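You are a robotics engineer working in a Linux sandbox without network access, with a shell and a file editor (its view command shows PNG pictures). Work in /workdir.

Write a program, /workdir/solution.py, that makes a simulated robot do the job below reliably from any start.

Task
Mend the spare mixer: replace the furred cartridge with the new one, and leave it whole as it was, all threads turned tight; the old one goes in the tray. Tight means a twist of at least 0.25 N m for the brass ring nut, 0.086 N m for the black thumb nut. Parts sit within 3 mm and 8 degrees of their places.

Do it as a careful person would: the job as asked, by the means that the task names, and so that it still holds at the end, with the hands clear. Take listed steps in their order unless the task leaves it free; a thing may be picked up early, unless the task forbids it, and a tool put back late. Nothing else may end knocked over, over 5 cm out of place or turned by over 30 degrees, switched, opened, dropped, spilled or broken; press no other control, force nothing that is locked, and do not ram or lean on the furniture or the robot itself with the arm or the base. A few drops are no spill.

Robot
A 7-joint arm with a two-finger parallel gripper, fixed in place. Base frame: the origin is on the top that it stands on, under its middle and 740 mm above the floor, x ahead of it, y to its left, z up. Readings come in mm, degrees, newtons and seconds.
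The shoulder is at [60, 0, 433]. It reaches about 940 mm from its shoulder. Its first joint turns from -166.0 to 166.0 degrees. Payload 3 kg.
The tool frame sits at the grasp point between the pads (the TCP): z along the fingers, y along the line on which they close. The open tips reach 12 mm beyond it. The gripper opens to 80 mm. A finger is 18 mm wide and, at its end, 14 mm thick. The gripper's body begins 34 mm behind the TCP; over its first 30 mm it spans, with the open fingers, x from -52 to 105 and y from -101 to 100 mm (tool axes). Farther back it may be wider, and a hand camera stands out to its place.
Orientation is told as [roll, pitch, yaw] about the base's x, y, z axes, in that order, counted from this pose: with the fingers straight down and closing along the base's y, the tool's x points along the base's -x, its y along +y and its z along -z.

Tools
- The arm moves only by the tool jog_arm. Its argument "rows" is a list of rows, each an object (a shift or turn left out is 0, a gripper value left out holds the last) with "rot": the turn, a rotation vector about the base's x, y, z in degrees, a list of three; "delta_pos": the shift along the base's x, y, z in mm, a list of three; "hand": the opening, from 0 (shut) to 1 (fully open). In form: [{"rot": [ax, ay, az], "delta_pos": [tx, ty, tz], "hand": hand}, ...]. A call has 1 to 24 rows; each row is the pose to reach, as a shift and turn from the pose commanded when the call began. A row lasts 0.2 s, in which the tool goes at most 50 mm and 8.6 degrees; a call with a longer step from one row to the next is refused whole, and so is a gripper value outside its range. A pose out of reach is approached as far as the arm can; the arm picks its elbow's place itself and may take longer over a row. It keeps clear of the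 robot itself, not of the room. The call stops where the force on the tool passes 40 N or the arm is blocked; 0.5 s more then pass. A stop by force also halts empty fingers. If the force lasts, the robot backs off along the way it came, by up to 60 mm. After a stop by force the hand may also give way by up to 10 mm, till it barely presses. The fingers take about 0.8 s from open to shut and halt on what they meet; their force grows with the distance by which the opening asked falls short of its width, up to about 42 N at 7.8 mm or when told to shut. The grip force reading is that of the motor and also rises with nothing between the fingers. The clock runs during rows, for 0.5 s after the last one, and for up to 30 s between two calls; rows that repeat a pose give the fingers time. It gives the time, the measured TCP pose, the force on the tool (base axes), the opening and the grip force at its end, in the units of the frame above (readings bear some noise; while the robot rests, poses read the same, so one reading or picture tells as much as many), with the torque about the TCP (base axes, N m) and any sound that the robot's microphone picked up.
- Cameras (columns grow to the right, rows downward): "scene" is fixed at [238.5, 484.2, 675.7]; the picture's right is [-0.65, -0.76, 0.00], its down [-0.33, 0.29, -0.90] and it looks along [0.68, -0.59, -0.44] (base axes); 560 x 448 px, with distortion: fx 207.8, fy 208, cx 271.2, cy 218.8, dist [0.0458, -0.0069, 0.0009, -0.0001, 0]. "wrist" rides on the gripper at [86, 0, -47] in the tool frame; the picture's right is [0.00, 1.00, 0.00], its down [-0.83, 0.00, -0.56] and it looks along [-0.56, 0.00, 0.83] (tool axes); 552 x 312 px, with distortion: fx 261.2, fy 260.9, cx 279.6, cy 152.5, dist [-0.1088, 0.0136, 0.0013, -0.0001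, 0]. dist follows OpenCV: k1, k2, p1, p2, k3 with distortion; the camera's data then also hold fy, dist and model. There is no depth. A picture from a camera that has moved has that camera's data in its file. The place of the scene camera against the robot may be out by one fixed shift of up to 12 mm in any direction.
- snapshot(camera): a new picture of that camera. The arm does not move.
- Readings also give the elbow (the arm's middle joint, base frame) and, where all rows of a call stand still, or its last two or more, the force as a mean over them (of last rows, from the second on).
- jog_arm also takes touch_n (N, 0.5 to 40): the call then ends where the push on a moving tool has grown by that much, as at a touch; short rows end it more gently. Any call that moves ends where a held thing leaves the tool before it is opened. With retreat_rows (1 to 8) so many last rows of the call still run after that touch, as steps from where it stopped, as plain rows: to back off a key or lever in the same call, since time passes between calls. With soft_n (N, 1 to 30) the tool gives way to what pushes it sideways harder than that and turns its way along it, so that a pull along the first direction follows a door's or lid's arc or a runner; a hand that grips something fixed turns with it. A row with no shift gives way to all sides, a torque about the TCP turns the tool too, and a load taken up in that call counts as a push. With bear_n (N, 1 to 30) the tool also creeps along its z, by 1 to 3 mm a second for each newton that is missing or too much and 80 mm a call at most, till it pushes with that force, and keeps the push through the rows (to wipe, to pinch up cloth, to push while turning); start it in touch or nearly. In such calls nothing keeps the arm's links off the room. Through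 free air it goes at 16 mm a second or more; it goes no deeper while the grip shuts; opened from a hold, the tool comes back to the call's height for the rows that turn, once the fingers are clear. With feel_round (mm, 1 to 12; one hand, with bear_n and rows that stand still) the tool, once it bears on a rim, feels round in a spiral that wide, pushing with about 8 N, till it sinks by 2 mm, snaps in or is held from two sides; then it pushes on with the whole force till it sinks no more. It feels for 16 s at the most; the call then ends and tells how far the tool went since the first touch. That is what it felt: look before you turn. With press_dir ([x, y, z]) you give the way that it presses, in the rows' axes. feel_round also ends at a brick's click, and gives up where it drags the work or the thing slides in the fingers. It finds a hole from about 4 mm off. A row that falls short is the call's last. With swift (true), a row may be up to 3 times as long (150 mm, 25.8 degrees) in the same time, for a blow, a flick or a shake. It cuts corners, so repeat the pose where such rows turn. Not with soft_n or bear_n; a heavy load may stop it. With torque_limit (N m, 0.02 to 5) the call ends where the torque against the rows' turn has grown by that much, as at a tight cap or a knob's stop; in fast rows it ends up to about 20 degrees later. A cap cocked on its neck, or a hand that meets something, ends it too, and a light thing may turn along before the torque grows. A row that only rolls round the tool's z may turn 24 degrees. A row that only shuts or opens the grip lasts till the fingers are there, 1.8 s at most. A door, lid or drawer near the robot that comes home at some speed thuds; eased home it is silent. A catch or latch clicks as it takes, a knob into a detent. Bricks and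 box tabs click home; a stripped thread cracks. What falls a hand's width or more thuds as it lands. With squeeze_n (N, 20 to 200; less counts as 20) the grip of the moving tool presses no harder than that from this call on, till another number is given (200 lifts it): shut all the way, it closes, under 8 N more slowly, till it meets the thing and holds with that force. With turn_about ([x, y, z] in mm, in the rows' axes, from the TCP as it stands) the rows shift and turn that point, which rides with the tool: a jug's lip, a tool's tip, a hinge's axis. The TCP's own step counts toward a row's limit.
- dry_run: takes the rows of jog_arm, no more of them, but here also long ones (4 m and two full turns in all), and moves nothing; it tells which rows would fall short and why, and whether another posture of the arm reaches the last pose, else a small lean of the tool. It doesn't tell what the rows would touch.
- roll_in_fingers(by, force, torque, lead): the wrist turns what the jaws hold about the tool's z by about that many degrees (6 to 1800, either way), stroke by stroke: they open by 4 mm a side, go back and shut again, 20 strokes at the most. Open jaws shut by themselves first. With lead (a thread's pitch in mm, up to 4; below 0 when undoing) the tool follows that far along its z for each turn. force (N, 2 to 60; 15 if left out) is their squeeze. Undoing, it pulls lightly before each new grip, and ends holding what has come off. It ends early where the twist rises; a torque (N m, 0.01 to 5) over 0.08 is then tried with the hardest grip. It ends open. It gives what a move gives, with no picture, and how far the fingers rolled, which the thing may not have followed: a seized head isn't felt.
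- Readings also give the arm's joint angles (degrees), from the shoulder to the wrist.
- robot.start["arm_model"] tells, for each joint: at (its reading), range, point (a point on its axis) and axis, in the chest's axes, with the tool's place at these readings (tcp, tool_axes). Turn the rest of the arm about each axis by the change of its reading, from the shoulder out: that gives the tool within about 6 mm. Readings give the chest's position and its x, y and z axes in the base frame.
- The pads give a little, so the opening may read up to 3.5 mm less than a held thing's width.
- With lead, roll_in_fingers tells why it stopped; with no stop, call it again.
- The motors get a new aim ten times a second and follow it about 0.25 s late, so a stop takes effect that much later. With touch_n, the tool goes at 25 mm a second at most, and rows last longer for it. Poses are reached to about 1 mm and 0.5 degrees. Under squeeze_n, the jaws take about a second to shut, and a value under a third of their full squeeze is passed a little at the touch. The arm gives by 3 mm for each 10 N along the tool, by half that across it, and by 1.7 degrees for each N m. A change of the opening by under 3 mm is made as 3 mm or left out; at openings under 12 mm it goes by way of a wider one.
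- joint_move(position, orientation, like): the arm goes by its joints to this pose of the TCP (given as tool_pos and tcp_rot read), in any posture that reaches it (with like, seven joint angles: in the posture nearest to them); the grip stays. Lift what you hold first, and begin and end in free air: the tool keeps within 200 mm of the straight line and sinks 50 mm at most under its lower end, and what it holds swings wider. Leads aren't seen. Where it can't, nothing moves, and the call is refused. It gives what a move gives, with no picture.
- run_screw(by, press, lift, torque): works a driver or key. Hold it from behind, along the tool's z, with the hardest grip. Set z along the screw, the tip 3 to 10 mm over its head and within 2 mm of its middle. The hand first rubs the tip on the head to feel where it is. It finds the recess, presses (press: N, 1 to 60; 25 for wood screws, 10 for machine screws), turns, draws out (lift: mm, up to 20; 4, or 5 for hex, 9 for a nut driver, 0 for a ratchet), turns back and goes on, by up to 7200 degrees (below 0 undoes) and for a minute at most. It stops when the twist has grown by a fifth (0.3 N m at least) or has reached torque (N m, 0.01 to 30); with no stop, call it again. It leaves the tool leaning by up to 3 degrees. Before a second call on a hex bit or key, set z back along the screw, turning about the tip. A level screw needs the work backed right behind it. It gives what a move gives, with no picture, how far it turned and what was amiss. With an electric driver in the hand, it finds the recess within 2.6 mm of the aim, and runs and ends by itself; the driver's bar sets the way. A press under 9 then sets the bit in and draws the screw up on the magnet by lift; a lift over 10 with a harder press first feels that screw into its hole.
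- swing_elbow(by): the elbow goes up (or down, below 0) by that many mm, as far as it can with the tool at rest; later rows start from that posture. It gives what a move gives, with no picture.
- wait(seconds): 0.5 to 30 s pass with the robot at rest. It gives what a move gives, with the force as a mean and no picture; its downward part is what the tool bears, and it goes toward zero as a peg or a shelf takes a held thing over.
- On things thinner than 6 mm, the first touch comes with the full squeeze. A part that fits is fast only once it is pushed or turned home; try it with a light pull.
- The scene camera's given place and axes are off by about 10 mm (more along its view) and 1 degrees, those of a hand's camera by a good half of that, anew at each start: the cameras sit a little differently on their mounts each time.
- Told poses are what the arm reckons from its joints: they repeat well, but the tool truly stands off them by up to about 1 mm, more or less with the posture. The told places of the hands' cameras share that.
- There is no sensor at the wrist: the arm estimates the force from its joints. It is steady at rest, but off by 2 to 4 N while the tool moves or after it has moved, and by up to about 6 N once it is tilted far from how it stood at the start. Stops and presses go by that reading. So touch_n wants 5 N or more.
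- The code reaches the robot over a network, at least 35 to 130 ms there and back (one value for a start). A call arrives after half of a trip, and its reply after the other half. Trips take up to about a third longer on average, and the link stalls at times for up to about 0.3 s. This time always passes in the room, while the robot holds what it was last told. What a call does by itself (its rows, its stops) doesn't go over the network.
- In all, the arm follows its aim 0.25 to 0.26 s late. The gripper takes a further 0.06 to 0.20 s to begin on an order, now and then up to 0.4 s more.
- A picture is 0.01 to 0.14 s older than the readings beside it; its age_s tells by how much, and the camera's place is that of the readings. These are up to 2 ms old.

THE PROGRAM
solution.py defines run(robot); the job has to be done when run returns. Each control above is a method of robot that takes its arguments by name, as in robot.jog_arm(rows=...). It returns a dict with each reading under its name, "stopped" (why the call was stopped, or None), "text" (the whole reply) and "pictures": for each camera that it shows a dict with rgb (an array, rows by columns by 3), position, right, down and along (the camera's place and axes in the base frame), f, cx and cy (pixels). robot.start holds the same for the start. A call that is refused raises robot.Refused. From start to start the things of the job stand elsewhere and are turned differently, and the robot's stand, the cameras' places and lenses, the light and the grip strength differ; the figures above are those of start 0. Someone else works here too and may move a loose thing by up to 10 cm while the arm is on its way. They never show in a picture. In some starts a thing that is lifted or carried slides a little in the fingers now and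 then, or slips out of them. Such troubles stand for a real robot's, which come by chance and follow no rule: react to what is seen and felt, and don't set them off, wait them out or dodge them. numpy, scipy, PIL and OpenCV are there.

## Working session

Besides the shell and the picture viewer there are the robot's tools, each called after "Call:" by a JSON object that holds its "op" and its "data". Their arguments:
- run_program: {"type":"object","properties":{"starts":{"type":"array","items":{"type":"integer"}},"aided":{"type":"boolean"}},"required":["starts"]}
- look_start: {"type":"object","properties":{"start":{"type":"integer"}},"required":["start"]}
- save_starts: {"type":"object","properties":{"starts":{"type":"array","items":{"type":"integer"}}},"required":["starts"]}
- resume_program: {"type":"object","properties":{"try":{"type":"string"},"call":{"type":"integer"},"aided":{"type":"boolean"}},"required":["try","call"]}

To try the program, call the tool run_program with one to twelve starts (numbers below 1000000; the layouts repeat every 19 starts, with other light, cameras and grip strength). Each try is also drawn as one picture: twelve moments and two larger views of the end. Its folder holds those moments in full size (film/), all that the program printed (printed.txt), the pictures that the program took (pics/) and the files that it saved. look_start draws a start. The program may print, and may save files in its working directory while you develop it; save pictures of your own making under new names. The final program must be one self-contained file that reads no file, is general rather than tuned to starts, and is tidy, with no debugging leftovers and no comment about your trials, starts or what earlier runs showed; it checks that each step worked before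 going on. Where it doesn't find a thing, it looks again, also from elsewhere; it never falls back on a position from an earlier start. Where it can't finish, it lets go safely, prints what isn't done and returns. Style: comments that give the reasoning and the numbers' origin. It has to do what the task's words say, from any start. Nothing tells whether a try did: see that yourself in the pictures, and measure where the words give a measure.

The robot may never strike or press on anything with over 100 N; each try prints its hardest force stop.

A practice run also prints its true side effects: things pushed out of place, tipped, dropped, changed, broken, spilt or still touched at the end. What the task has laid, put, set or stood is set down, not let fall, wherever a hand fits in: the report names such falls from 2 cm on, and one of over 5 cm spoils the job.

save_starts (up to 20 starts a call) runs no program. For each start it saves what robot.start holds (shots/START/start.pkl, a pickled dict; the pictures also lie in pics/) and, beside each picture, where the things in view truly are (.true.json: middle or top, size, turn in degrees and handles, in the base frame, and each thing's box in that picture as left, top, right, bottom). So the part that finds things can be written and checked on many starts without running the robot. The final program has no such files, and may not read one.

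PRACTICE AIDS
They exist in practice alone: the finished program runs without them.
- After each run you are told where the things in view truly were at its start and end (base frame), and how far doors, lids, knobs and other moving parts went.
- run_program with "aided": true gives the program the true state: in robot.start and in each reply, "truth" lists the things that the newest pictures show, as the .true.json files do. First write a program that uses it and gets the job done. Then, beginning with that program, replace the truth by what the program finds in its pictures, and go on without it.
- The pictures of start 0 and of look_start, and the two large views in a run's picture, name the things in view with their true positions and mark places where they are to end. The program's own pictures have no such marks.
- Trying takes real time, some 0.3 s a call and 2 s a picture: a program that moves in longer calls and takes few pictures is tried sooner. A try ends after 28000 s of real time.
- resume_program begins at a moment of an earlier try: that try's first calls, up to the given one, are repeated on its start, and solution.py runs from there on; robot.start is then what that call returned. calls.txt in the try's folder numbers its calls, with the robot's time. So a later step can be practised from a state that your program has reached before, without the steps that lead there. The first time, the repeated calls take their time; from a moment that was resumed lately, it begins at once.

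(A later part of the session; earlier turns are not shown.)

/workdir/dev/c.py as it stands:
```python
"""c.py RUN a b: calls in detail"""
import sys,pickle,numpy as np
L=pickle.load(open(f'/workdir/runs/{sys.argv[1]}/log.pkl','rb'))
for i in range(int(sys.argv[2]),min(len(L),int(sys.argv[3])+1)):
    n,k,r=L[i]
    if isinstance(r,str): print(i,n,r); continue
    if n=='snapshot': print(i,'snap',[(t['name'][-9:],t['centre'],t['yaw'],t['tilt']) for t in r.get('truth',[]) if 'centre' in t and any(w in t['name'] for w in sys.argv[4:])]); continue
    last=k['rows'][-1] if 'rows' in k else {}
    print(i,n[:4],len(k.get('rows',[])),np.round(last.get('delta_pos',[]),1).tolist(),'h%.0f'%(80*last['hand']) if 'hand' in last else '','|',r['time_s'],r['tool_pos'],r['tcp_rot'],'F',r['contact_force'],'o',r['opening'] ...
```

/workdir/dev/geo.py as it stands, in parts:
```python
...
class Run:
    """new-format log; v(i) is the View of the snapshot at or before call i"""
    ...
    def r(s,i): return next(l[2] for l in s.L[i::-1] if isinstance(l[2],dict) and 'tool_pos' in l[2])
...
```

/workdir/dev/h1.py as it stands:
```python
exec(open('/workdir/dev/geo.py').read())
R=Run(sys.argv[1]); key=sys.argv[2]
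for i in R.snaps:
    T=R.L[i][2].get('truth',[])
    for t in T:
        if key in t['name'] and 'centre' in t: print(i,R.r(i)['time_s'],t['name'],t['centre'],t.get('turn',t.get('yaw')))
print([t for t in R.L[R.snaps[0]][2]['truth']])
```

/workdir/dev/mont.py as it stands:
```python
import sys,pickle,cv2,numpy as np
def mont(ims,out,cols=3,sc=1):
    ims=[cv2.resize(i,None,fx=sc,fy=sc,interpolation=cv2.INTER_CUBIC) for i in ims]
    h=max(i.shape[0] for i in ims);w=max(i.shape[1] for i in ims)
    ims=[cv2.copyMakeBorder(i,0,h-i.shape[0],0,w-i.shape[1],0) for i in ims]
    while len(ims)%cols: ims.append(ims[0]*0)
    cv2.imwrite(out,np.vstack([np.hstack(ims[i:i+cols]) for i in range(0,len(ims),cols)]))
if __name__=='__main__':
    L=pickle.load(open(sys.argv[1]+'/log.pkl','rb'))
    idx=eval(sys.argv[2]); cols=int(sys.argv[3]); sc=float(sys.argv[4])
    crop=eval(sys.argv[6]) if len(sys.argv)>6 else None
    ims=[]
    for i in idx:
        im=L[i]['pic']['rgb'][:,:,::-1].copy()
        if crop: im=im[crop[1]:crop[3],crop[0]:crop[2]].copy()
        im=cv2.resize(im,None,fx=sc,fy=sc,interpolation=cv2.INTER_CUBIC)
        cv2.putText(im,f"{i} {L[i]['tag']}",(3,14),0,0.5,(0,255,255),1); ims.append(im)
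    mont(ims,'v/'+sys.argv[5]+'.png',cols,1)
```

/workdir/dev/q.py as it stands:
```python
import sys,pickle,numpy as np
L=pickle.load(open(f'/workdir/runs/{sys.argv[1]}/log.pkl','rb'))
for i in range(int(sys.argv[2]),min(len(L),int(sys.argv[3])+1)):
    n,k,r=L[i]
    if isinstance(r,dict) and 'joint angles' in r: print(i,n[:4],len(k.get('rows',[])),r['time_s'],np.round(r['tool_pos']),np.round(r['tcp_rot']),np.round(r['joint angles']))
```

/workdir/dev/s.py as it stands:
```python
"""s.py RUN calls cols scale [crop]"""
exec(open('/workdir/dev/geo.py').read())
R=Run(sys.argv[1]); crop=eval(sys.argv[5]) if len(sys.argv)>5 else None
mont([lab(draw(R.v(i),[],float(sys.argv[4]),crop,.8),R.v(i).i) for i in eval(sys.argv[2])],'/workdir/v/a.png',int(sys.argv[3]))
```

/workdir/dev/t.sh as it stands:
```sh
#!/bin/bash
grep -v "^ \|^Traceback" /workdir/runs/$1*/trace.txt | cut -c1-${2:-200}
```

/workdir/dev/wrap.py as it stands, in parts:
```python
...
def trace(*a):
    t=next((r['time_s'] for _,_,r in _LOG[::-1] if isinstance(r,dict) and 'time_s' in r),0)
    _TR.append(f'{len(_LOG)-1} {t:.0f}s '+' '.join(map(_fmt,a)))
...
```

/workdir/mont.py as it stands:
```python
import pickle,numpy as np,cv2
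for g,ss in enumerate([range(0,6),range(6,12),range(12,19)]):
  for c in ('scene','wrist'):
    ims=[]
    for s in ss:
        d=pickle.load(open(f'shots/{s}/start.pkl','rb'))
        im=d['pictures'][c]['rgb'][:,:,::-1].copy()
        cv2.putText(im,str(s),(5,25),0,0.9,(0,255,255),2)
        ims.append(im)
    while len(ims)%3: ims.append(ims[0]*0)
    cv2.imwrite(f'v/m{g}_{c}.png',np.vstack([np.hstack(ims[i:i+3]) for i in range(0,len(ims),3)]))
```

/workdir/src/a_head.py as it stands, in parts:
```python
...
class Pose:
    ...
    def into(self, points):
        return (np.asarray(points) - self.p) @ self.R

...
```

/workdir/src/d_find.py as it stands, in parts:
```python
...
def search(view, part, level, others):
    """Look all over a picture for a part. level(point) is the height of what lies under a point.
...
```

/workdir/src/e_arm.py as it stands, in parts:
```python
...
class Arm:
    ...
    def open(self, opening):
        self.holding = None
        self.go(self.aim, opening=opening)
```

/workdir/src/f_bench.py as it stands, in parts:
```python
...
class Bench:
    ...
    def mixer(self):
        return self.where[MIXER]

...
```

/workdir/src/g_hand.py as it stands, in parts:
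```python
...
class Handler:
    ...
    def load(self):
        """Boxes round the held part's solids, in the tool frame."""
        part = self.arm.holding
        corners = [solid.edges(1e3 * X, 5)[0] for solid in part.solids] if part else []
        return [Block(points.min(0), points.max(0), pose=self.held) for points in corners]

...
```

Call:
{"op": "run_program", "data": {"starts": [68,69,70,71,72,73,74,75,76,77,78,79], "aided": true}}

```text
start 68: the program ran to its end; ended at 386 s after 209 calls; force stops 0; side effects: none; picture: runs/020_start68/film.png
truly, at the start (base frame, mm): new cartridge middle [510.0, 317.0, 50.0], turned 62.0 degrees; chrome tap lever middle [349.0, 292.0, 161.0], turned 45.0 degrees; chrome collar middle [325.0, 269.0, 127.0], turned 45.0 degrees; black thumb nut middle [325.0, 269.0, 174.0], turned 45.0 degrees; tray top [520.0, 463.0, 14.0], turned 45.0 degrees; spare mixer middle [347.0, 291.0, 67.0], turned 45.0 degrees
truly, at the end (base frame, mm): new cartridge middle [385.0, 285.0, 75.0], turned 50.0 degrees; chrome tap lever middle [414.0, 567.0, 15.0], turned 16.0 degrees; brass ring nut middle [478.0, 378.0, 18.0], turned 31.0 degrees; chrome collar middle [403.0, 431.0, 24.0], turned 135.0 degrees; black thumb nut middle [361.0, 473.0, 7.0], turned 91.0 degrees; furred cartridge middle [519.0, 464.0, 54.0], turned 45.0 degrees; tray top [520.0, 463.0, 14.0], turned 45.0 degrees; spare mixer middle [347.0, 291.0, 67.0], turned 45.0 degrees; tap parts board middle [346.0, 290.0, 5.0], turned 45.0 degrees
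Setback: the new cartridge has slipped out of the fingers.
Stopped, since the new cartridge is nowhere to be seen. Not done: new cartridge fitted, ring nut fitted, collar fitted, lever fitted, thumb nut fitted
209 386s END cpu 51.29

start 69: the program ran to its end; ended at 287 s after 164 calls; force stops 0; side effects: none; picture: runs/020_start69/film.png
truly, at the start (base frame, mm): new cartridge middle [439.0, 595.0, 16.0], turned 86.0 degrees; chrome tap lever middle [290.0, 453.0, 161.0], turned 90.0 degrees; chrome collar middle [290.0, 420.0, 127.0], turned 90.0 degrees; black thumb nut middle [290.0, 420.0, 174.0], turned 90.0 degrees; tray top [310.0, 694.0, 14.0], turned -23.0 degrees; tap leaflet middle [-105.0, 557.0, 133.0], turned 89.0 degrees
truly, at the end (base frame, mm): chrome tap lever middle [368.0, 287.0, 25.0], turned 56.0 degrees; brass ring nut middle [290.0, 420.0, 125.0], turned 90.0 degrees; chrome collar middle [277.0, 426.0, 155.0], turned 91.0 degrees; black thumb nut middle [297.0, 237.0, 19.0], turned -24.0 degrees; tray top [310.0, 694.0, 14.0], turned -23.0 degrees; spare mixer middle [290.0, 451.0, 67.0], turned 90.0 degrees; tap parts board middle [290.0, 450.0, 5.0], turned 90.0 degrees; tray middle [310.0, 694.0, 24.0], turned -23.0 degrees
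Setback: the thumb nut has slipped out of the fingers.
Setback: the collar has slipped out of the fingers.
Stopped, since the collar is nowhere to be seen. Not done: collar taken off, ring nut taken off, furred cartridge put in the tray, new cartridge fitted, ring nut fitted, collar fitted, lever fitted, thumb nut fitted
164 286s END cpu 33.37

start 70: the program ran to its end; ended at 441 s after 228 calls; force stops 0; side effects: mixer cartridge on the floor; picture: runs/020_start70/film.png
truly, at the start (base frame, mm): new cartridge middle [571.0, 394.0, 40.0], turned -156.0 degrees; chrome tap lever middle [349.0, 363.0, 161.0], turned 45.0 degrees; chrome collar middle [325.0, 339.0, 127.0], turned 45.0 degrees; black thumb nut middle [325.0, 339.0, 174.0], turned 45.0 degrees; tray top [520.0, 534.0, 14.0], turned 45.0 degrees; spare mixer middle [347.0, 362.0, 67.0], turned 45.0 degrees
truly, at the end (base frame, mm): new cartridge middle [958.0, 364.0, -721.0], turned -130.0 degrees; chrome tap lever middle [218.0, 405.0, 13.0], turned 62.0 degrees; brass ring nut middle [411.0, 482.0, 18.0], turned -141.0 degrees; chrome collar middle [136.0, 384.0, 14.0], turned 42.0 degrees; black thumb nut middle [141.0, 388.0, 7.0], turned -9.0 degrees; furred cartridge middle [519.0, 536.0, 54.0], turned 45.0 degrees; tray top [520.0, 534.0, 14.0], turned 45.0 degrees; spare mixer middle [347.0, 361.0, 67.0], turned 45.0 degrees; tap parts board middle [346.0, 361.0, 5.0], turned 45.0 degrees
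Setback: the lever has slipped out of the fingers.
Setback: the collar has slipped out of the fingers.
Setback: the ring nut has slipped out of the fingers.
Setback: the new cartridge has slipped out of the fingers.
Stopped, since the new cartridge is nowhere to be seen. Not done: new cartridge fitted, ring nut fitted, collar fitted, lever fitted, thumb nut fitted
228 441s END cpu 94.17

start 71: the program ran to its end; ended at 359 s after 201 calls; force stops 0; side effects: none; picture: runs/020_start71/film.png
truly, at the start (base frame, mm): new cartridge middle [681.0, 216.0, 50.0], turned 105.0 degrees; chrome tap lever middle [526.0, 186.0, 161.0], turned 45.0 degrees; chrome collar middle [502.0, 163.0, 127.0], turned 45.0 degrees; black thumb nut middle [502.0, 163.0, 174.0], turned 45.0 degrees; tray top [697.0, 357.0, 14.0], turned 45.0 degrees; spare mixer middle [524.0, 185.0, 67.0], turned 45.0 degrees
truly, at the end (base frame, mm): 
Setback: the ring nut has slipped out of the fingers.
Setback: the new cartridge has slipped out of the fingers.
Stopped, since the hand can't get at the new cartridge. Not done: new cartridge fitted, ring nut fitted, collar fitted, lever fitted, thumb nut fitted
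201 359s END cpu 36.83

start 72: the program ran to its end; ended at 413 s after 197 calls; force stops 0; side effects: none; picture: runs/020_start72/film.png
truly, at the start (base frame, mm): new cartridge middle [678.0, 136.0, 50.0], turned -9.0 degrees; chrome tap lever middle [526.0, 116.0, 161.0], turned 45.0 degrees; chrome collar middle [502.0, 92.0, 127.0], turned 45.0 degrees; black thumb nut middle [502.0, 92.0, 174.0], turned 45.0 degrees; tray top [696.0, 287.0, 14.0], turned 45.0 degrees; spare mixer middle [524.0, 114.0, 67.0], turned 45.0 degrees; tap parts board middle [523.0, 113.0, 5.0], turned 45.0 degrees
truly, at the end (base frame, mm): new cartridge middle [678.0, 136.0, 50.0], turned -9.0 degrees; chrome tap lever middle [457.0, 31.0, 30.0], turned 32.0 degrees; brass ring nut middle [502.0, 92.0, 125.0], turned 45.0 degrees; chrome collar middle [443.0, -7.0, 36.0], turned -130.0 degrees; black thumb nut middle [474.0, -22.0, 17.0], turned 151.0 degrees; furred cartridge middle [503.0, 93.0, 135.0], turned 45.0 degrees; tray top [696.0, 286.0, 14.0], turned 45.0 degrees; tray middle [696.0, 286.0, 24.0], turned 45.0 degrees; tap leaflet middle [275.0, 373.0, 133.0], turned 22.0 degrees; spare mixer middle [524.0, 114.0, 67.0], turned 45.0 degrees; tap parts board middle [523.0, 113.0, 5.0], turned 45.0 degrees
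Setback: the thumb nut has slipped out of the fingers.
Setback: the lever has slipped out of the fingers.
Setback: the collar has slipped out of the fingers.
Stopped, since the collar is nowhere to be seen. Not done: collar taken off, ring nut taken off, furred cartridge put in the tray, new cartridge fitted, ring nut fitted, collar fitted, lever fitted, thumb nut fitted
197 413s END cpu 94.18

start 73: the program ran to its end; ended at 565 s after 285 calls; force stops 0; side effects: none; picture: runs/020_start73/film.png
truly, at the start (base frame, mm): new cartridge middle [233.0, 566.0, 50.0], turned 84.0 degrees; chrome tap lever middle [240.0, 403.0, 161.0], turned 90.0 degrees; chrome collar middle [240.0, 370.0, 127.0], turned 90.0 degrees; black thumb nut middle [240.0, 370.0, 174.0], turned 90.0 degrees; tray top [240.0, 645.0, 14.0], turned 90.0 degrees; tap leaflet middle [-95.0, 455.0, 133.0], turned 72.0 degrees
truly, at the end (base frame, mm): new cartridge middle [233.0, 566.0, 50.0], turned 84.0 degrees; chrome tap lever middle [132.0, 407.0, 15.0], turned 56.0 degrees; brass ring nut middle [187.0, 413.0, 43.0], turned 167.0 degrees; chrome collar middle [300.0, 525.0, 24.0], turned 91.0 degrees; black thumb nut middle [315.0, 211.0, 17.0], turned 71.0 degrees; furred cartridge middle [240.0, 371.0, 135.0], turned 90.0 degrees; tray top [240.0, 645.0, 14.0], turned 90.0 degrees; spare mixer middle [240.0, 401.0, 67.0], turned 90.0 degrees; tap parts board middle [240.0, 400.0, 5.0], turned 90.0 degrees
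Setback: the lever has slipped out of the fingers.
Setback: the collar has slipped out of the fingers.
Setback: the ring nut has slipped out of the fingers.
Stopped, since the ring nut is nowhere to be seen. Not done: ring nut taken off, furred cartridge put in the tray, new cartridge fitted, ring nut fitted, collar fitted, lever fitted, thumb nut fitted
285 564s END cpu 112.83

start 74: the program ran to its end; ended at 608 s after 325 calls; force stops 1, the hardest at 40 N; side effects: none; picture: runs/020_start74/film.png
truly, at the start (base frame, mm): new cartridge middle [359.0, 694.0, 40.0], turned 148.0 degrees; chrome tap lever middle [240.0, 503.0, 161.0], turned 90.0 degrees; chrome collar middle [240.0, 470.0, 127.0], turned 90.0 degrees; black thumb nut middle [240.0, 470.0, 174.0], turned 90.0 degrees; tray top [240.0, 745.0, 14.0], turned 90.0 degrees
truly, at the end (base frame, mm): new cartridge middle [240.0, 472.0, 135.0], turned 90.0 degrees; chrome tap lever middle [269.0, 279.0, 25.0], turned 120.0 degrees; brass ring nut middle [239.0, 478.0, 156.0], turned -176.0 degrees; chrome collar middle [84.0, 519.0, 14.0], turned 177.0 degrees; black thumb nut middle [300.0, 310.0, 17.0], turned 64.0 degrees; furred cartridge middle [240.0, 748.0, 54.0], turned 90.0 degrees; tray top [240.0, 745.0, 14.0], turned 90.0 degrees; spare mixer middle [240.0, 501.0, 67.0], turned 90.0 degrees; tap parts board middle [240.0, 500.0, 5.0], turned 90.0 degrees; tap leaflet middle [-44.0, 538.0, 133.0], turned 98.0 degrees; tray middle [240.0, 745.0, 24.0], turned 90.0 degrees
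Setback: the collar has slipped out of the fingers.
Setback: the ring nut has slipped out of the fingers.
Setback: the ring nut isn't where it was.
Setback: the ring nut isn't where it was.
Setback: the ring nut isn't where it was.
Setback: the ring nut isn't where it was.
Setback: the ring nut isn't where it was.
Stopped, since 6 tries with the ring nut have failed. Not done: ring nut fitted, collar fitted, lever fitted, thumb nut fitted
325 608s END cpu 106.93

start 75: the program ran to its end; ended at 430 s after 234 calls; force stops 0; side effects: none; picture: runs/020_start75/film.png
truly, at the start (base frame, mm): new cartridge middle [413.0, 645.0, 40.0], turned 180.0 degrees; chrome tap lever middle [290.0, 503.0, 161.0], turned 90.0 degrees; chrome collar middle [290.0, 470.0, 127.0], turned 90.0 degrees; black thumb nut middle [290.0, 470.0, 174.0], turned 90.0 degrees; tray top [290.0, 745.0, 14.0], turned 90.0 degrees; tap leaflet middle [-105.0, 528.0, 133.0], turned 109.0 degrees; spare mixer middle [290.0, 501.0, 67.0], turned 90.0 degrees
truly, at the end (base frame, mm): new cartridge middle [343.0, 548.0, 75.0], turned 130.0 degrees; chrome tap lever middle [351.0, 313.0, 25.0], turned 90.0 degrees; brass ring nut middle [125.0, 430.0, 8.0], turned 71.0 degrees; chrome collar middle [126.0, 564.0, 14.0], turned 93.0 degrees; black thumb nut middle [283.0, 314.0, 17.0], turned 5.0 degrees; furred cartridge middle [289.0, 745.0, 54.0], turned 90.0 degrees; tray top [290.0, 745.0, 14.0], turned 90.0 degrees; spare mixer middle [290.0, 501.0, 67.0], turned 90.0 degrees; tap parts board middle [290.0, 500.0, 5.0], turned 90.0 degrees
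Setback: the thumb nut has slipped out of the fingers.
Setback: the collar has slipped out of the fingers.
Setback: the new cartridge has slipped out of the fingers.
Stopped, since the new cartridge is nowhere to be seen. Not done: new cartridge fitted, ring nut fitted, collar fitted, lever fitted, thumb nut fitted
234 430s END cpu 73.66

start 76: the program ran to its end; ended at 312 s after 180 calls; force stops 0; side effects: none; picture: runs/020_start76/film.png
truly, at the start (base frame, mm): new cartridge middle [655.0, 203.0, 40.0], turned 30.0 degrees; chrome tap lever middle [490.0, 222.0, 161.0], turned 45.0 degrees; chrome collar middle [467.0, 198.0, 127.0], turned 45.0 degrees; black thumb nut middle [467.0, 198.0, 174.0], turned 45.0 degrees; tray top [661.0, 393.0, 14.0], turned 45.0 degrees; spare mixer middle [489.0, 220.0, 67.0], turned 45.0 degrees
truly, at the end (base frame, mm): new cartridge middle [655.0, 203.0, 40.0], turned 30.0 degrees; chrome tap lever middle [441.0, 115.0, 30.0], turned 43.0 degrees; brass ring nut middle [405.0, 94.0, 30.0], turned 72.0 degrees; chrome collar middle [523.0, 446.0, 14.0], turned 105.0 degrees; black thumb nut middle [436.0, 134.0, 17.0], turned 104.0 degrees; furred cartridge middle [467.0, 199.0, 135.0], turned 45.0 degrees; tray top [661.0, 393.0, 14.0], turned 45.0 degrees; spare mixer middle [488.0, 220.0, 67.0], turned 45.0 degrees; tap parts board middle [488.0, 219.0, 5.0], turned 45.0 degrees
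Setback: the thumb nut has slipped out of the fingers.
Setback: the lever has slipped out of the fingers.
Setback: the hand was stopped on its way.
Setback: the ring nut has slipped out of the fingers.
Stopped, since the ring nut is nowhere to be seen. Not done: ring nut taken off, furred cartridge put in the tray, new cartridge fitted, ring nut fitted, collar fitted, lever fitted, thumb nut fitted
180 312s END cpu 40.94

start 77: the program ran to its end; ended at 418 s after 197 calls; force stops 1, the hardest at 242 N; side effects: none; picture: runs/020_start77/film.png
truly, at the start (base frame, mm): new cartridge middle [441.0, 551.0, 17.0], turned 97.0 degrees; chrome tap lever middle [290.0, 453.0, 161.0], turned 90.0 degrees; chrome collar middle [290.0, 420.0, 127.0], turned 90.0 degrees; black thumb nut middle [290.0, 420.0, 174.0], turned 90.0 degrees; tray top [290.0, 695.0, 14.0], turned 90.0 degrees; spare mixer middle [290.0, 451.0, 67.0], turned 90.0 degrees; tap parts board middle [290.0, 450.0, 5.0], turned 90.0 degrees
truly, at the end (base frame, mm): new cartridge middle [352.0, 259.0, 50.0], turned -27.0 degrees; chrome tap lever middle [290.0, 454.0, 160.0], turned 90.0 degrees; chrome collar middle [290.0, 420.0, 127.0], turned 90.0 degrees; tray top [290.0, 695.0, 14.0], turned 90.0 degrees; tap leaflet middle [-30.0, 559.0, 133.0], turned 79.0 degrees
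Setback: the new cartridge has slipped out of the fingers.
Setback: the thumb nut has slipped out of the fingers.
Stopped, since the thumb nut is nowhere to be seen. Not done: thumb nut taken off, lever taken off, collar taken off, ring nut taken off, furred cartridge put in the tray, new cartridge fitted, ring nut fitted, collar fitted, lever fitted, thumb nut fitted
197 418s END cpu 76.00

start 78: the program ran to its end; ended at 383 s after 228 calls; force stops 0; side effects: mixer worn on the floor; mixer worn was dropped, not set down; picture: runs/020_start78/film.png
truly, at the start (base frame, mm): new cartridge middle [361.0, 598.0, 40.0], turned 49.0 degrees; chrome tap lever middle [240.0, 503.0, 161.0], turned 90.0 degrees; chrome collar middle [240.0, 470.0, 127.0], turned 90.0 degrees; black thumb nut middle [240.0, 470.0, 174.0], turned 90.0 degrees; tray top [240.0, 745.0, 14.0], turned 90.0 degrees; spare mixer middle [240.0, 501.0, 67.0], turned 90.0 degrees; tap parts board middle [240.0, 500.0, 5.0], turned 90.0 degrees
truly, at the end (base frame, mm): new cartridge middle [361.0, 598.0, 40.0], turned 49.0 degrees; chrome tap lever middle [91.0, 458.0, 15.0], turned 60.0 degrees; brass ring nut middle [192.0, 612.0, 18.0], turned 86.0 degrees; chrome collar middle [34.0, 549.0, 14.0], turned 84.0 degrees; black thumb nut middle [300.0, 310.0, 17.0], turned 66.0 degrees; tray top [240.0, 745.0, 14.0], turned 90.0 degrees; spare mixer middle [240.0, 501.0, 67.0], turned 90.0 degrees; tap parts board middle [240.0, 500.0, 5.0], turned 90.0 degrees
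Setback: the thumb nut has slipped out of the fingers.
Setback: the collar has slipped out of the fingers.
Setback: the ring nut has slipped out of the fingers.
Setback: the furred cartridge has slipped out of the fingers.
Stopped, since the furred cartridge is nowhere to be seen. Not done: furred cartridge put in the tray, new cartridge fitted, ring nut fitted, collar fitted, lever fitted, thumb nut fitted
228 383s END cpu 32.45

start 79: the program ran to its end; ended at 662 s after 403 calls; force stops 0; side effects: none; picture: runs/020_start79/film.png
truly, at the start (base frame, mm): new cartridge middle [426.0, 528.0, 40.0], turned 115.0 degrees; chrome tap lever middle [290.0, 403.0, 161.0], turned 90.0 degrees; chrome collar middle [290.0, 370.0, 127.0], turned 90.0 degrees; black thumb nut middle [290.0, 370.0, 174.0], turned 90.0 degrees; tray top [290.0, 645.0, 14.0], turned 90.0 degrees; spare mixer middle [290.0, 401.0, 67.0], turned 90.0 degrees
truly, at the end (base frame, mm): chrome tap lever middle [289.0, 404.0, 161.0], turned 90.0 degrees; chrome collar middle [290.0, 370.0, 127.0], turned 90.0 degrees; black thumb nut middle [290.0, 370.0, 174.0], turned -123.0 degrees; furred cartridge middle [288.0, 645.0, 54.0], turned 90.0 degrees; tray top [290.0, 645.0, 14.0], turned 90.0 degrees; spare mixer middle [290.0, 401.0, 67.0], turned 90.0 degrees; tap parts board middle [290.0, 400.0, 5.0], turned 90.0 degrees; tray middle [290.0, 645.0, 24.0], turned 90.0 degrees; tap leaflet middle [-61.0, 491.0, 133.0], turned 80.0 degrees
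Setback: the thumb nut has slipped out of the fingers.
The mixer is mended.
403 662s END cpu 37.02
```

```bash
cd /workdir
dev/t.sh 020_start77 170 | grep -v " felt " | tail -32; python dev/h1.py 020_start77 thumb | tail -6 | head -5
```

```text
138 262s sight thumb nut ((0.40 [84.1 64.5 13.7] 179.99) (0.37 [89.1 71.8 9.5] 90.02) (0.32 [53.0 138.4 9.5] 90.00))
140 267s sight thumb nut ((0.62 [162.2 132.2 8.08] 90.02) (0.61 [-13.3 247.3 9.7] 89.99) (0.42 [-18.7 246.2 13.6] 179.98))
140 267s examine thumb nut (0.57) [162.8 133.2 9.1] 90.00 108.98
143 274s sight thumb nut ((0.21 [-61.3 299.1 13.4] 179.99) (0.20 [-94.2 274.3 9.9] 89.99) (0.18 [-62.7 298.5 -0.03] 0.01))
146 286s REFUSED joint_move it found no way there; nothing moved
147 286s sight thumb nut ((0.53 [197.1 199.1 18.4] 89.98) (0.51 [124.6 197.6 7.99] 89.99) (0.45 [-9.9 199.1 9.0] 89.97))
147 286s examine thumb nut (0.42) [118.1 197.4 9.1] 90.00 179.44
150 293s sight thumb nut ((0.67 [251.4 312.8 9.6] 0.01) (0.50 [234.2 316.7 19.2] 90.00) (0.45 [219.8 315.2 10.2] 0.02))
154 301s sight thumb nut ((0.45 [492.8 481.9 8.70] 89.97) (0.42 [484.2 448.1 8.67] 89.97) (0.37 [488.5 434.0 13.3] 179.98))
156 306s sight thumb nut ((0.84 [503.7 68.8 8.65] 90.00) (0.68 [487.7 63.1 8.87] 90.06) (0.59 [339.6 652.3 19.3] 89.98))
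159 314s sight thumb nut ((0.57 [-93.8 223.0 8.96] 89.98) (0.50 [-24.9 272.3 13.1] 179.99) (0.50 [-21.4 286.0 8.61] 89.99))
160 322s !! jog_arm ft_torque: [0.25, 0.08, 0.16] | out of reach, approached as far as the arm can: row 16 (row 16: the arm would meet the robot's body; short by 22.0 mm 
163 326s sight thumb nut ((0.52 [139.4 185.7 9.2] 89.99) (0.45 [37.8 196.6 9.0] 89.98) (0.43 [130.6 190.1 -0.22] 0.02))
167 337s sight thumb nut ((0.32 [-118.1 181.0 13.0] 179.99) (0.27 [-73.8 159.3 14.4] 179.99) (0.25 [-68.3 150.3 9.3] 90.00))
171 347s sight thumb nut ((0.53 [206.3 150.1 9.1] 89.95) (0.34 [91.8 153.5 9.5] 89.99) (0.31 [93.7 158.0 14.4] 179.99))
171 347s examine thumb nut (0.52) [204.2 152.3 9.1] 90.00 133.52
176 361s sight thumb nut ()
176 361s examine thumb nut (0.51 0.00) [203.0 153.6 5.62] 89.83 43.50
176 361s hole 0 0.49 0.03
179 368s sight thumb nut ((0.34 [114.3 109.1 8.93] 90.01) (0.29 [112.9 106.1 0.55] 0.01) (0.24 [104.4 107.1 14.5] 179.99))
181 374s sight thumb nut ((0.72 [-16.2 259.7 8.91] 90.03) (0.68 [211.0 142.9 8.63] 89.98) (0.45 [-8.23 261.5 -0.66] 0.04))
181 374s examine thumb nut (0.58) [-16.1 259.3 9.1] 90.00 -74.16
184 383s sight thumb nut ((0.53 [217.5 202.9 19.1] 89.96) (0.49 [193.8 206.7 19.7] 89.96) (0.43 [184.0 206.4 13.7] 179.99))
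184 383s examine thumb nut (0.73 0.00) [211.0 142.9 9.1] 90.00 133.02
185 389s !! jog_arm ft_torque: [-0.04, -0.07, 0.07] | out of reach, approached as far as the arm can: row 5 (row 5: the arm would meet the robot's body; short by 5.0 mm a
188 392s sight thumb nut ((0.55 [115.4 188.5 8.73] 89.99) (0.52 [-161.7 188.9 9.7] 89.99) (0.44 [3.05 187.6 9.1] 89.99))
192 404s sight thumb nut ()
195 409s sight thumb nut ((0.59 [154.1 112.6 8.15] 89.97) (0.32 [145.3 109.6 14.2] 179.99) (0.31 [148.3 68.7 0.37] 0.01))
195 409s examine thumb nut (0.59) [154.1 113.6 9.1] 90.00 94.98
196 417s !! jog_arm ft_torque: [0.0, 0.09, 0.18] | out of reach, approached as far as the arm can: row 11 (row 11: the arm would meet the robot's body; short by 36.0 mm a
196 417s TROUBLE the thumb nut is nowhere to be seen
197 418s END cpu 76.00
181 373.6 black thumb nut [256.0, 519.0, 42.0] 124.0
184 383.3 black thumb nut [256.0, 519.0, 42.0] 124.0
188 392.5 black thumb nut [256.0, 519.0, 42.0] 124.0
192 404.4 black thumb nut [256.0, 519.0, 42.0] 124.0
195 409.2 black thumb nut [256.0, 519.0, 42.0] 124.0
```

```bash
cd /workdir && dev/t.sh 020_start77 230 | grep -v " felt " | grep -A22 "INJECT thumb"; dev/t.sh 020_start77 230 | grep "force on"
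```

```text
110 200s INJECT thumb nut
111 203s !! jog_arm ft_torque: [-0.01, -0.07, 0.08] | heard: thud | INJECTED: left the tool
111 203s SETBACK the thumb nut has slipped out of the fingers
117 214s sight thumb nut ((0.63 [510.4 799.2 9.1] 90.02) (0.62 [485.8 518.2 9.2] 89.97) (0.53 [487.3 794.2 15.0] 179.98))
120 220s sight thumb nut ((0.43 [502.5 563.4 8.56] 90.02) (0.43 [407.8 542.1 8.99] 89.99) (0.37 [503.0 548.5 9.7] 89.99))
120 220s examine thumb nut (0.34) [407.2 541.9 8.83] 89.94 107.76
123 227s sight thumb nut ((0.34 [236.7 657.9 19.4] 90.01) (0.26 [247.6 658.7 28.4] 180.00) (0.20 [247.6 659.2 14.3] 0.03))
123 227s examine thumb nut (0.27 0.00) [409.6 542.1 9.6] 87.23 91.49
126 233s sight thumb nut ((0.33 [478.9 543.6 9.5] 89.94) (0.29 [487.3 544.3 13.6] 179.97) (0.21 [487.5 543.3 -0.28] 0.08))
126 233s examine thumb nut (0.32 0.00 0.00) [415.8 535.1 12.7] 86.31 19.56
126 233s hole 1 0.67 -0.01
129 241s sight thumb nut ((0.70 [-45.5 289.1 9.1] 89.97) (0.70 [-45.1 289.6 9.1] 89.96) (0.60 [-42.5 280.3 14.0] 179.98))
131 247s !! jog_arm ft_torque: [0.12, -0.13, 0.12] | stopped in row 4: the force on the tool passed its limit at 242 N (the readings are from after the stop); the commanded pose is now the measured one
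134 251s sight thumb nut ((0.55 [85.1 193.5 8.99] 90.01) (0.48 [-8.35 200.1 9.2] 89.98) (0.35 [78.4 181.5 0.44] 0.01))
138 262s sight thumb nut ((0.40 [84.1 64.5 13.7] 179.99) (0.37 [89.1 71.8 9.5] 90.02) (0.32 [53.0 138.4 9.5] 90.00))
140 267s sight thumb nut ((0.62 [162.2 132.2 8.08] 90.02) (0.61 [-13.3 247.3 9.7] 89.99) (0.42 [-18.7 246.2 13.6] 179.98))
140 267s examine thumb nut (0.57) [162.8 133.2 9.1] 90.00 108.98
143 274s sight thumb nut ((0.21 [-61.3 299.1 13.4] 179.99) (0.20 [-94.2 274.3 9.9] 89.99) (0.18 [-62.7 298.5 -0.03] 0.01))
146 286s REFUSED joint_move it found no way there; nothing moved
147 286s sight thumb nut ((0.53 [197.1 199.1 18.4] 89.98) (0.51 [124.6 197.6 7.99] 89.99) (0.45 [-9.9 199.1 9.0] 89.97))
147 286s examine thumb nut (0.42) [118.1 197.4 9.1] 90.00 179.44
150 293s sight thumb nut ((0.67 [251.4 312.8 9.6] 0.01) (0.50 [234.2 316.7 19.2] 90.00) (0.45 [219.8 315.2 10.2] 0.02))
154 301s sight thumb nut ((0.45 [492.8 481.9 8.70] 89.97) (0.42 [484.2 448.1 8.67] 89.97) (0.37 [488.5 434.0 13.3] 179.98))
131 247s !! jog_arm ft_torque: [0.12, -0.13, 0.12] | stopped in row 4: the force on the tool passed its limit at 242 N (the readings are from after the stop); the commanded pose is now the measured one
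```

```bash
cd /workdir && python dev/c.py 020_start77 127 133; python dev/q.py 020_start77 127 132; python dev/s.py 020_start77 "[117,120,129,134]" 2 1.2
```

```text
127 jog_ 5 [0.0, 0.0, 180.1]  | 236.7 [414.4, 543.1, 299.7] [0.1, 0.0, -123.3] F [0.1, -0.4, -1.0] o 80.1 0.1  
128 jog_ 18 [-185.3, 33.3, 0.0] h80 | 240.9 [229.6, 576.9, 300.1] [0.0, 34.1, 115.5] F [-0.6, -0.6, 0.4] o 80.1 0.1  
129 snap []
130 jog_ 11 [-219.4, -232.4, 0.0] h80 | 245.7 [10.1, 344.2, 299.7] [-0.2, -0.4, 109.6] F [-1.1, -0.4, 0.8] o 80.1 0.1  
131 jog_ 4 [0.0, 0.0, -140.8]  | 247.0 [9.8, 345.2, 230.0] [0.1, -0.2, 109.7] F [-1.3, -0.9, 0.4] o 80.1 0.1  row 4: the force on the tool passed i
132 jog_ 3 [0.0, 0.0, 90.0]  | 248.2 [10.4, 344.5, 320.0] [0.0, -0.2, 109.6] F [1.1, 0.0, 1.2] o 80.1 0.0  
133 jog_ 11 [392.1, 8.9, 0.0] h80 | 251.0 [402.5, 353.8, 320.0] [0.1, 34.3, 87.2] F [-0.3, 0.1, 0.0] o 80.1 0.0  
127 jog_ 5 236.7 [414. 543. 300.] [   0.    0. -123.] [  55.   25.    2.  104.   -2.   51. -179.]
128 jog_ 18 240.9 [230. 577. 300.] [  0.  34. 116.] [ 93.  35. -17.  88. -11.  85. -35.]
130 jog_ 11 245.7 [ 10. 344. 300.] [ -0.  -0. 110.] [105. -22.  -7. 164.  -5.  38.  -8.]
131 jog_ 4 247.0 [ 10. 345. 230.] [  0.  -0. 110.] [105.  -9.  -8. 166.  -2.  23. -10.]
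132 jog_ 3 248.2 [ 10. 344. 320.] [  0.  -0. 110.] [103. -26.  -5. 163.  -3.  42.  -9.]
```

View /workdir/v/a.png

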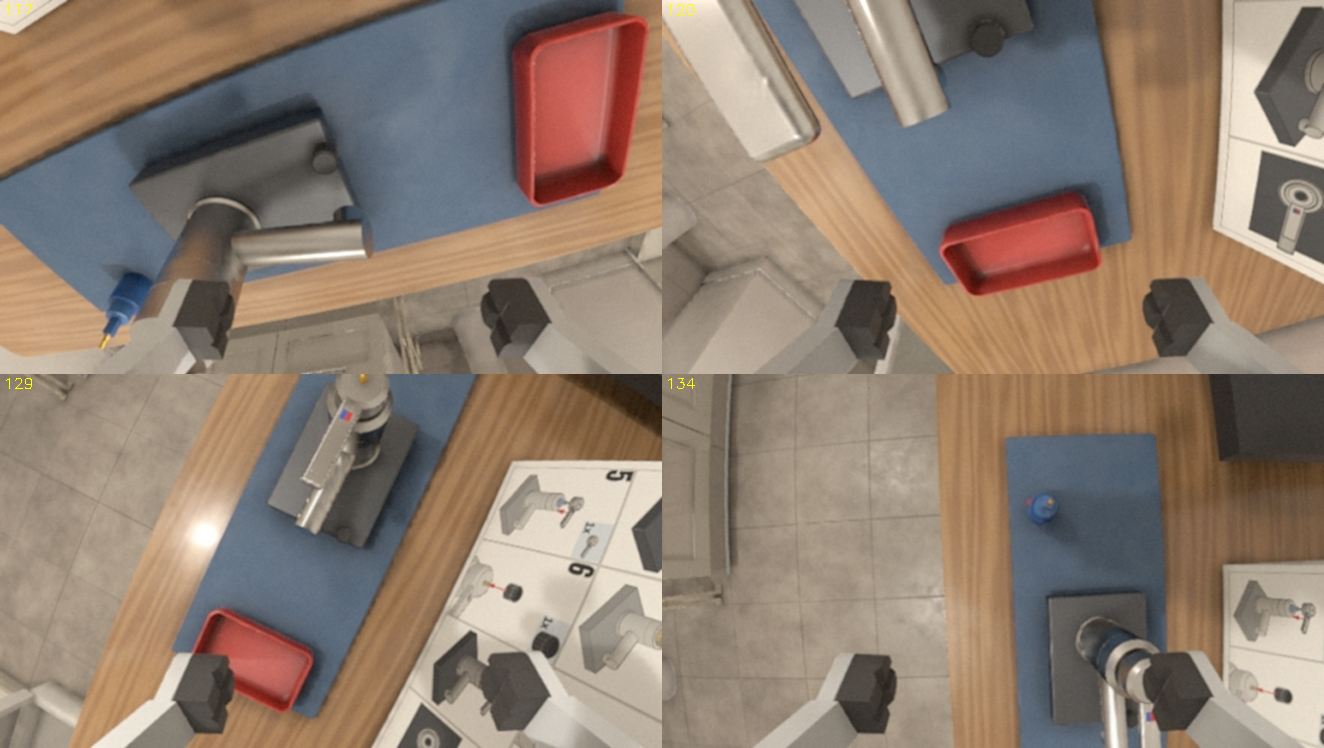

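View /workdir/runs/020_start77/film.png

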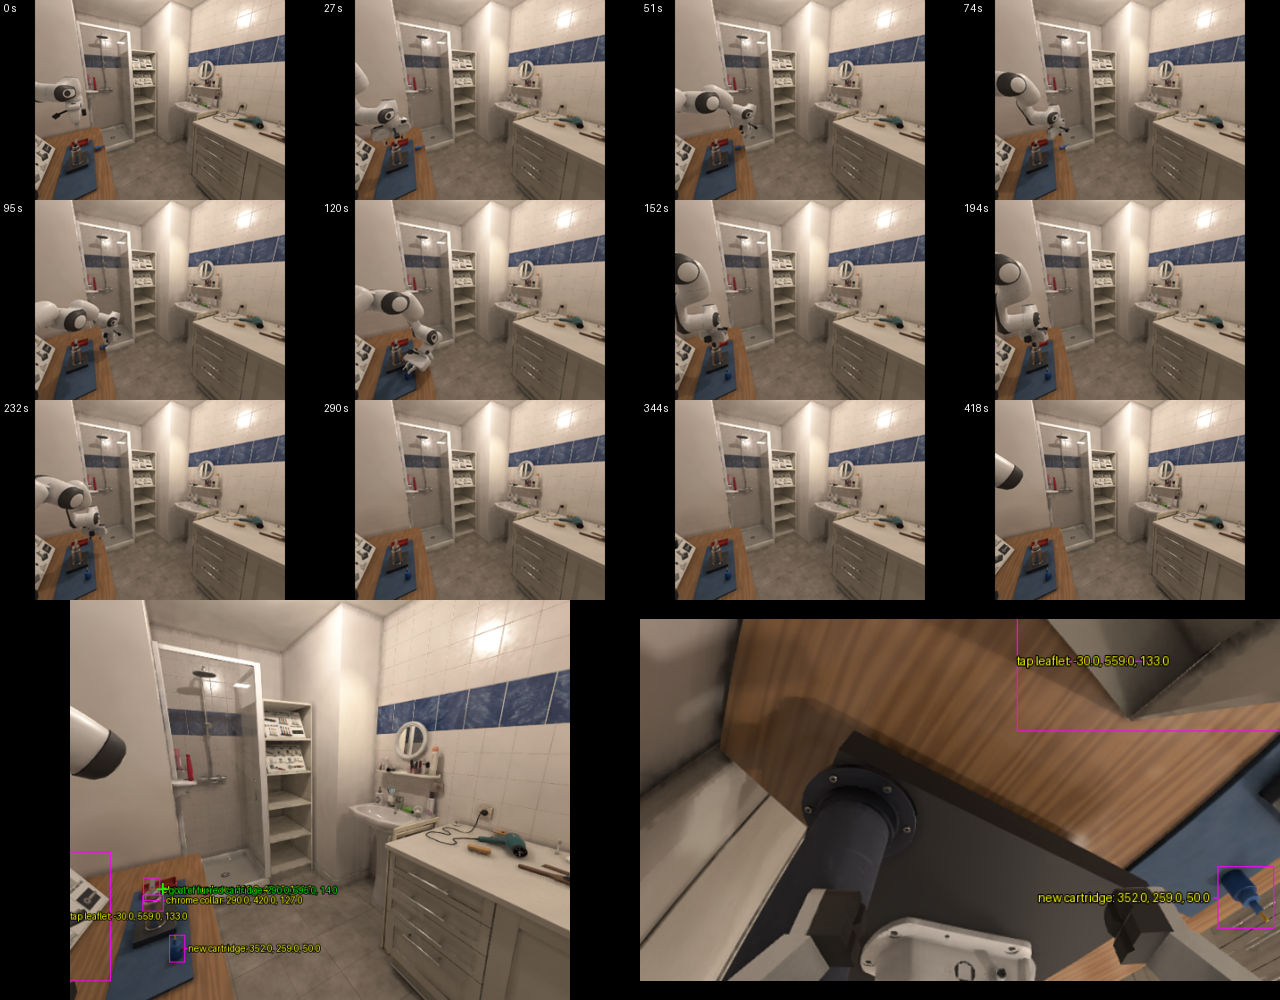

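```bash
cd /workdir && ls runs/020_start77/film; cat dev/lay.py; python - <<'E'
import pickle
L=pickle.load(open('/workdir/runs/020_start77/log.pkl','rb'))
for l in L:
    if isinstance(l[2],dict):
        t=[t for t in l[2].get('truth',[]) if 'leaflet' in t['name']]
        if t: print(t); break
E
```

```text
00_0s.png
01_27s.png
02_51s.png
03_74s.png
04_95s.png
05_120s.png
06_152s.png
07_194s.png
08_232s.png
09_290s.png
10_344s.png
11_418s.png
import json,glob,numpy as np,pickle
def lay(s):
    T={}
    for f in glob.glob(f'/workdir/shots/{s}/pics/*.true.json'):
        for t in json.load(open(f))['things']:
            t.setdefault('centre',t.get('top')); T[t['name']]=t
    return T
def frame(s):
    T=lay(s%19); n=np.array(T['black thumb nut']['centre'] if 'black thumb nut' in T else T['chrome collar']['centre'],float)
    return n*[1,1,0],T['chrome tap lever']['yaw']
if __name__=='__main__':
  for s in range(19):
    T=lay(s); n,y=frame(s); c,sn=np.cos(np.radians(y)),np.sin(np.radians(y))
    uv=lambda p:(round((p[0]-n[0])*c+(p[1]-n[1])*sn),round(-(p[0]-n[0])*sn+(p[1]-n[1])*c)); rr=lambda p:round(np.hypot(p[0]-60,p[1]))
    st=pickle.load(open(f'/workdir/shots/{s}/start.pkl','rb'))
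    k=T.get('new cartridge'); l=T.get('tap leaflet'); t=T.get('tray')
    print(s,'mixer',n[:2],'yaw',round(y),'r',rr(n),'az',round(np.degrees(np.arctan2(n[1],n[0]-60))),'sh',uv([60,0]),'cart',k and (uv(k['centre']),k['centre'][2],k.get('yaw'),rr(k['centre'])),'tray',t and (uv(t['centre']),rr(t['centre'])),'leaf',l and (uv(l['centre']),l.get('yaw')),'tool',np.round(st['tool_pos']))
[{'name': 'tap leaflet', 'centre': [9.0, 550.0, 133.0], 'size': [420.0, 193.0, 265.0], 'yaw': 89.0, 'tilt': 0, 'foot_top_z': [0.0, 265.0]}]
```

```bash
cd /workdir && cat > dev/k1.py <<'E'
"""all slip-outs: where from, where to"""
exec(open('/workdir/dev/geo.py').read())
import re
for d in sorted(sum((glob.glob(f'/workdir/runs/{g}_start*') for g in sys.argv[1:]),[])):
    try: T=open(d+'/trace.txt').read().split('\n')
    except FileNotFoundError: continue
    ev=[(i,l) for i,l in enumerate(T) if 'SETBACK' in l and 'slipped' in l]
    if not ev: continue
    R=Run(d.split('/')[-1])
    for i,l in ev:
        c=int(l.split()[0]); name=re.search('the (.*) has',l)[1]; inj=any('INJECT' in x for x in T[i-2:i])
        g=next((x for x in T[i::-1] if ' grip ' in x or ' pull ' in x),'0 0s')
        t=next((t for k in R.snaps if k>c for t in R.L[k][2].get('truth',[]) if name in t['name'] and 'centre' in t),None)
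        a=R.mixer.into(R.r(c)['tool_pos']).round()
        print(d[-11:],'inj ' if inj else 'REAL',c,f'{name:17s}','dt%3d'%(int(l.split()[1][:-1])-int(g.split()[1][:-1])),'from',a,'to',t and R.mixer.into(t['centre']).round(),'tilt',t and t['tilt'])
E
python dev/k1.py 015 017 018 019 020
```

```text
015_start42 REAL 202 collar            dt  8 from [  51. -150.  102.] to [  46. -145.   14.] tilt 0
015_start42 REAL 310 new cartridge     dt  1 from [-85. -60. 102.] to [-85. -61.  50.] tilt 0
015_start47 REAL 352 collar            dt 47 from [ -0.  -1. 156.] to [-27.   1. 127.] tilt 0
017_start47 REAL 90 lever             dt  4 from [ -1.  -0. 213.] to [ 28.  -0. 136.] tilt 74
017_start47 REAL 217 ring nut          dt  5 from [  1.  -1. 212.] to [  0.   0. 129.] tilt 0
018_start52 REAL 83 lever             dt 10 from [-161.   29.   51.] to [-127.   30.   25.] tilt 0
018_start53 REAL 61 thumb nut         dt  8 from [-134.  -50.  214.] to [-299. -102.    9.] tilt 86
018_start53 REAL 403 thumb nut         dt 12 from [-198.   -3.   71.] to [-112.  -21.   17.] tilt 0
018_start57 REAL 80 lever             dt  8 from [-130.   60.  109.] to [-185.  120.   16.] tilt 179
018_start57 REAL 105 collar            dt  8 from [214. 134. 222.] to [194. 281.  14.] tilt 180
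018_start57 REAL 224 new cartridge     dt  4 from [ 36. -35. 211.] to [ 78. -77.  50.] tilt 0
019_start47 REAL 144 ring nut          dt  5 from [  0.  -0. 226.] to [ -1.   0. 129.] tilt 0
019_start55 REAL 235 ring nut          dt  3 from [130. -47. 130.] to [146. -52.  18.] tilt 0
019_start60 REAL 179 new cartridge     dt  4 from [ 54. -46. 167.] to [  72. -141.   15.] tilt 108
019_start60 REAL 371 lever             dt  2 from [-221.  -46.   64.] to [-192.  -29.   25.] tilt 0
019_start60 REAL 421 thumb nut         dt  6 from [-65. -24. 154.] to [-65. -32.  19.] tilt 86
020_start68 inj  180 new cartridge     dt  5 from [ 17. -10. 202.] to [ 54. -32.  75.] tilt 0
020_start69 inj  86 thumb nut         dt  9 from [-161.  -60.   66.] to [-183.   -8.   19.] tilt 90
020_start69 inj  120 collar            dt  6 from [ 28.  49. 192.] to [  6.  13. 155.] tilt 40
020_start70 inj  78 lever             dt  7 from [-87. 127.  59.] to [-31. 121.  13.] tilt 31
020_start70 inj  100 collar            dt  9 from [-149.  208.   67.] to [-103.  165.   14.] tilt 0
020_start70 inj  148 ring nut          dt 10 from [127.  45. 131.] to [161.  40.  18.] tilt 180
020_start70 inj  197 new cartridge     dt  8 from [  8.  -6. 201.] to [ 464. -431. -721.] tilt 90
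020_start71 inj  138 ring nut          dt  9 from [ 81.  28. 145.] to None tilt None
020_start71 inj  186 new cartridge     dt  3 from [114. -64. 112.] to None tilt None
020_start72 inj  59 thumb nut         dt  8 from [-143.  -54.   67.] to [-100.  -60.   17.] tilt 180
020_start72 inj  79 lever             dt  7 from [-130.    0.   98.] to [-75. -11.  31.] tilt 6
020_start72 inj  97 collar            dt  7 from [-92. -12. 184.] to [-112.  -28.   36.] tilt 126
020_start73 inj  78 lever             dt  8 from [  5. 165.  59.] to [ 37. 108.  15.] tilt 0
020_start73 inj  96 collar            dt  7 from [ -0.  -1. 220.] to [  3.   1. 138.] tilt 14
020_start73 inj  263 ring nut          dt  8 from [ 59.  72. 153.] to [43. 53. 43.] tilt 0
020_start74 inj  100 collar            dt  9 from [ 69.  28. 158.] to [ 49. 156.  14.] tilt 180
020_start74 inj  241 ring nut          dt  7 from [ -0.   1. 212.] to [  8.   1. 156.] tilt 59
020_start75 inj  65 thumb nut         dt  7 from [-76. -28. 146.] to [-156.    8.   17.] tilt 0
020_start75 inj  106 collar            dt  6 from [ 19.  33. 211.] to [ -0.   0. 129.] tilt 0
020_start75 inj  212 new cartridge     dt  4 from [ 53. -38. 185.] to [ 78. -53.  75.] tilt 0
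020_start76 inj  63 thumb nut         dt  7 from [-81. -29. 144.] to [-67. -23.  17.] tilt 0
020_start76 inj  84 lever             dt  6 from [-126.  -46.   70.] to [-77. -40.  30.] tilt 5
020_start76 inj  158 ring nut          dt  9 from [-139.  -35.   76.] to [-118.  -29.   30.] tilt 36
020_start77 inj  38 new cartridge     dt  4 from [  93. -169.   66.] to [ 123. -189.   18.] tilt 90
020_start77 inj  111 thumb nut         dt  7 from [117.  41. 159.] to [100.  34.  42.] tilt 0
020_start78 inj  66 thumb nut         dt  6 from [-17.  -6. 208.] to [ -0.  -0. 176.] tilt 0
020_start78 inj  136 collar            dt  8 from [ 95. 165.  67.] to [ 79. 205.  14.] tilt 0
020_start78 inj  181 ring nut          dt 10 from [153.  54.  77.] to [142.  47.  18.] tilt 0
020_start78 inj  206 furred cartridge  dt  6 from [ 78.  -0. 179.] to None tilt None
020_start79 inj  65 thumb nut         dt  9 from [-153.  -56.   66.] to [-132.  -51.   17.] tilt 0
```

```bash
cd /workdir && for s in "68 INJECT.new" "75 INJECT.new" "73 INJECT.ring"; do set -- $s; echo == $1; dev/t.sh 020_start$1 170 | grep -A14 "$2" | tail -12; done
```

```text
== 68
180 329s SETBACK the new cartridge has slipped out of the fingers
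186 335s confirm mixer 0.64 0.58 [0.10 -0.49 -0.00] -0.06
189 340s confirm mixer 0.57 0.65 [-0.22 -0.07 0.00] 0.11
190 340s seated new cartridge 0.32 (0.00 0.04) [0.07 0.08 30.4] 49.84 -9.74
193 355s sight new cartridge ((0.22 [451.1 434.0 27.8] 90.00) (0.22 [525.4 346.1 27.2] 90.03) (0.22 [345.8 398.4 27.5] 90.04))
196 360s sight new cartridge ((0.25 [395.9 196.0 27.2] 89.87) (0.22 [209.1 60.6 27.9] 90.09) (0.18 [227.4 240.9 27.4] 89.97))
199 366s sight new cartridge ((0.32 [605.7 407.2 27.6] 89.70) (0.32 [394.0 196.6 27.8] 89.85) (0.25 [560.1 362.5 27.2] 89.67))
202 372s sight new cartridge ((0.27 [282.1 327.0 27.3] 89.96) (0.26 [443.7 487.0 27.1] 90.14) (0.26 [367.0 402.6 27.4] 90.09))
205 377s sight new cartridge ((0.28 [514.6 357.3 27.2] 89.98) (0.25 [378.6 409.3 27.2] 89.87) (0.23 [434.6 476.9 27.5] 90.07))
208 382s sight new cartridge ((0.32 [384.9 194.0 27.3] 90.06) (0.29 [447.6 426.5 27.2] 90.05) (0.23 [328.5 404.4 27.3] 90.00))
208 382s TROUBLE the new cartridge is nowhere to be seen
209 386s END cpu 51.29
== 75
211 388s INJECT new cartridge
212 391s SETBACK the new cartridge has slipped out of the fingers
218 399s sight new cartridge ((0.22 [370.5 732.9 27.8] 89.99) (0.20 [349.2 469.1 27.1] 90.09) (0.20 [214.6 691.9 27.5] 90.03))
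221 404s sight new cartridge ((0.28 [398.1 462.0 27.3] 89.82) (0.27 [355.9 249.6 26.8] 90.07) (0.21 [220.4 259.9 27.7] 89.99))
224 410s sight new cartridge ((0.35 [388.4 764.4 26.9] 89.96) (0.23 [216.3 668.2 28.0] 89.99) (0.20 [350.0 452.2 28.2] 89.87))
227 415s sight new cartridge ((0.61 [356.4 542.0 11.0] 0.61) (0.45 [339.8 550.6 27.7] 90.01) (0.27 [220.2 502.7 27.6] 90.20))
230 421s sight new cartridge ((0.78 [356.6 561.9 10.3] 0.35) (0.51 [343.3 547.3 27.0] 90.00) (0.39 [191.4 596.7 27.1] 89.70))
233 426s sight new cartridge ((0.29 [385.0 476.3 27.4] 90.04) (0.23 [369.8 264.1 27.3] 89.99) (0.21 [356.1 762.6 28.0] 90.00))
233 426s TROUBLE the new cartridge is nowhere to be seen
234 430s END cpu 73.66
== 73
262 538s INJECT ring nut
263 541s !! jog_arm ft_torque: [0.25, -0.16, 0.05] | heard: thud | INJECTED: left the tool
263 541s SETBACK the ring nut has slipped out of the fingers
269 548s sight ring nut ()
272 552s sight ring nut ()
275 555s sight ring nut ()
278 558s sight ring nut ()
281 561s sight ring nut ()
284 564s sight ring nut ()
284 564s TROUBLE the ring nut is nowhere to be seen
285 564s END cpu 112.83
```

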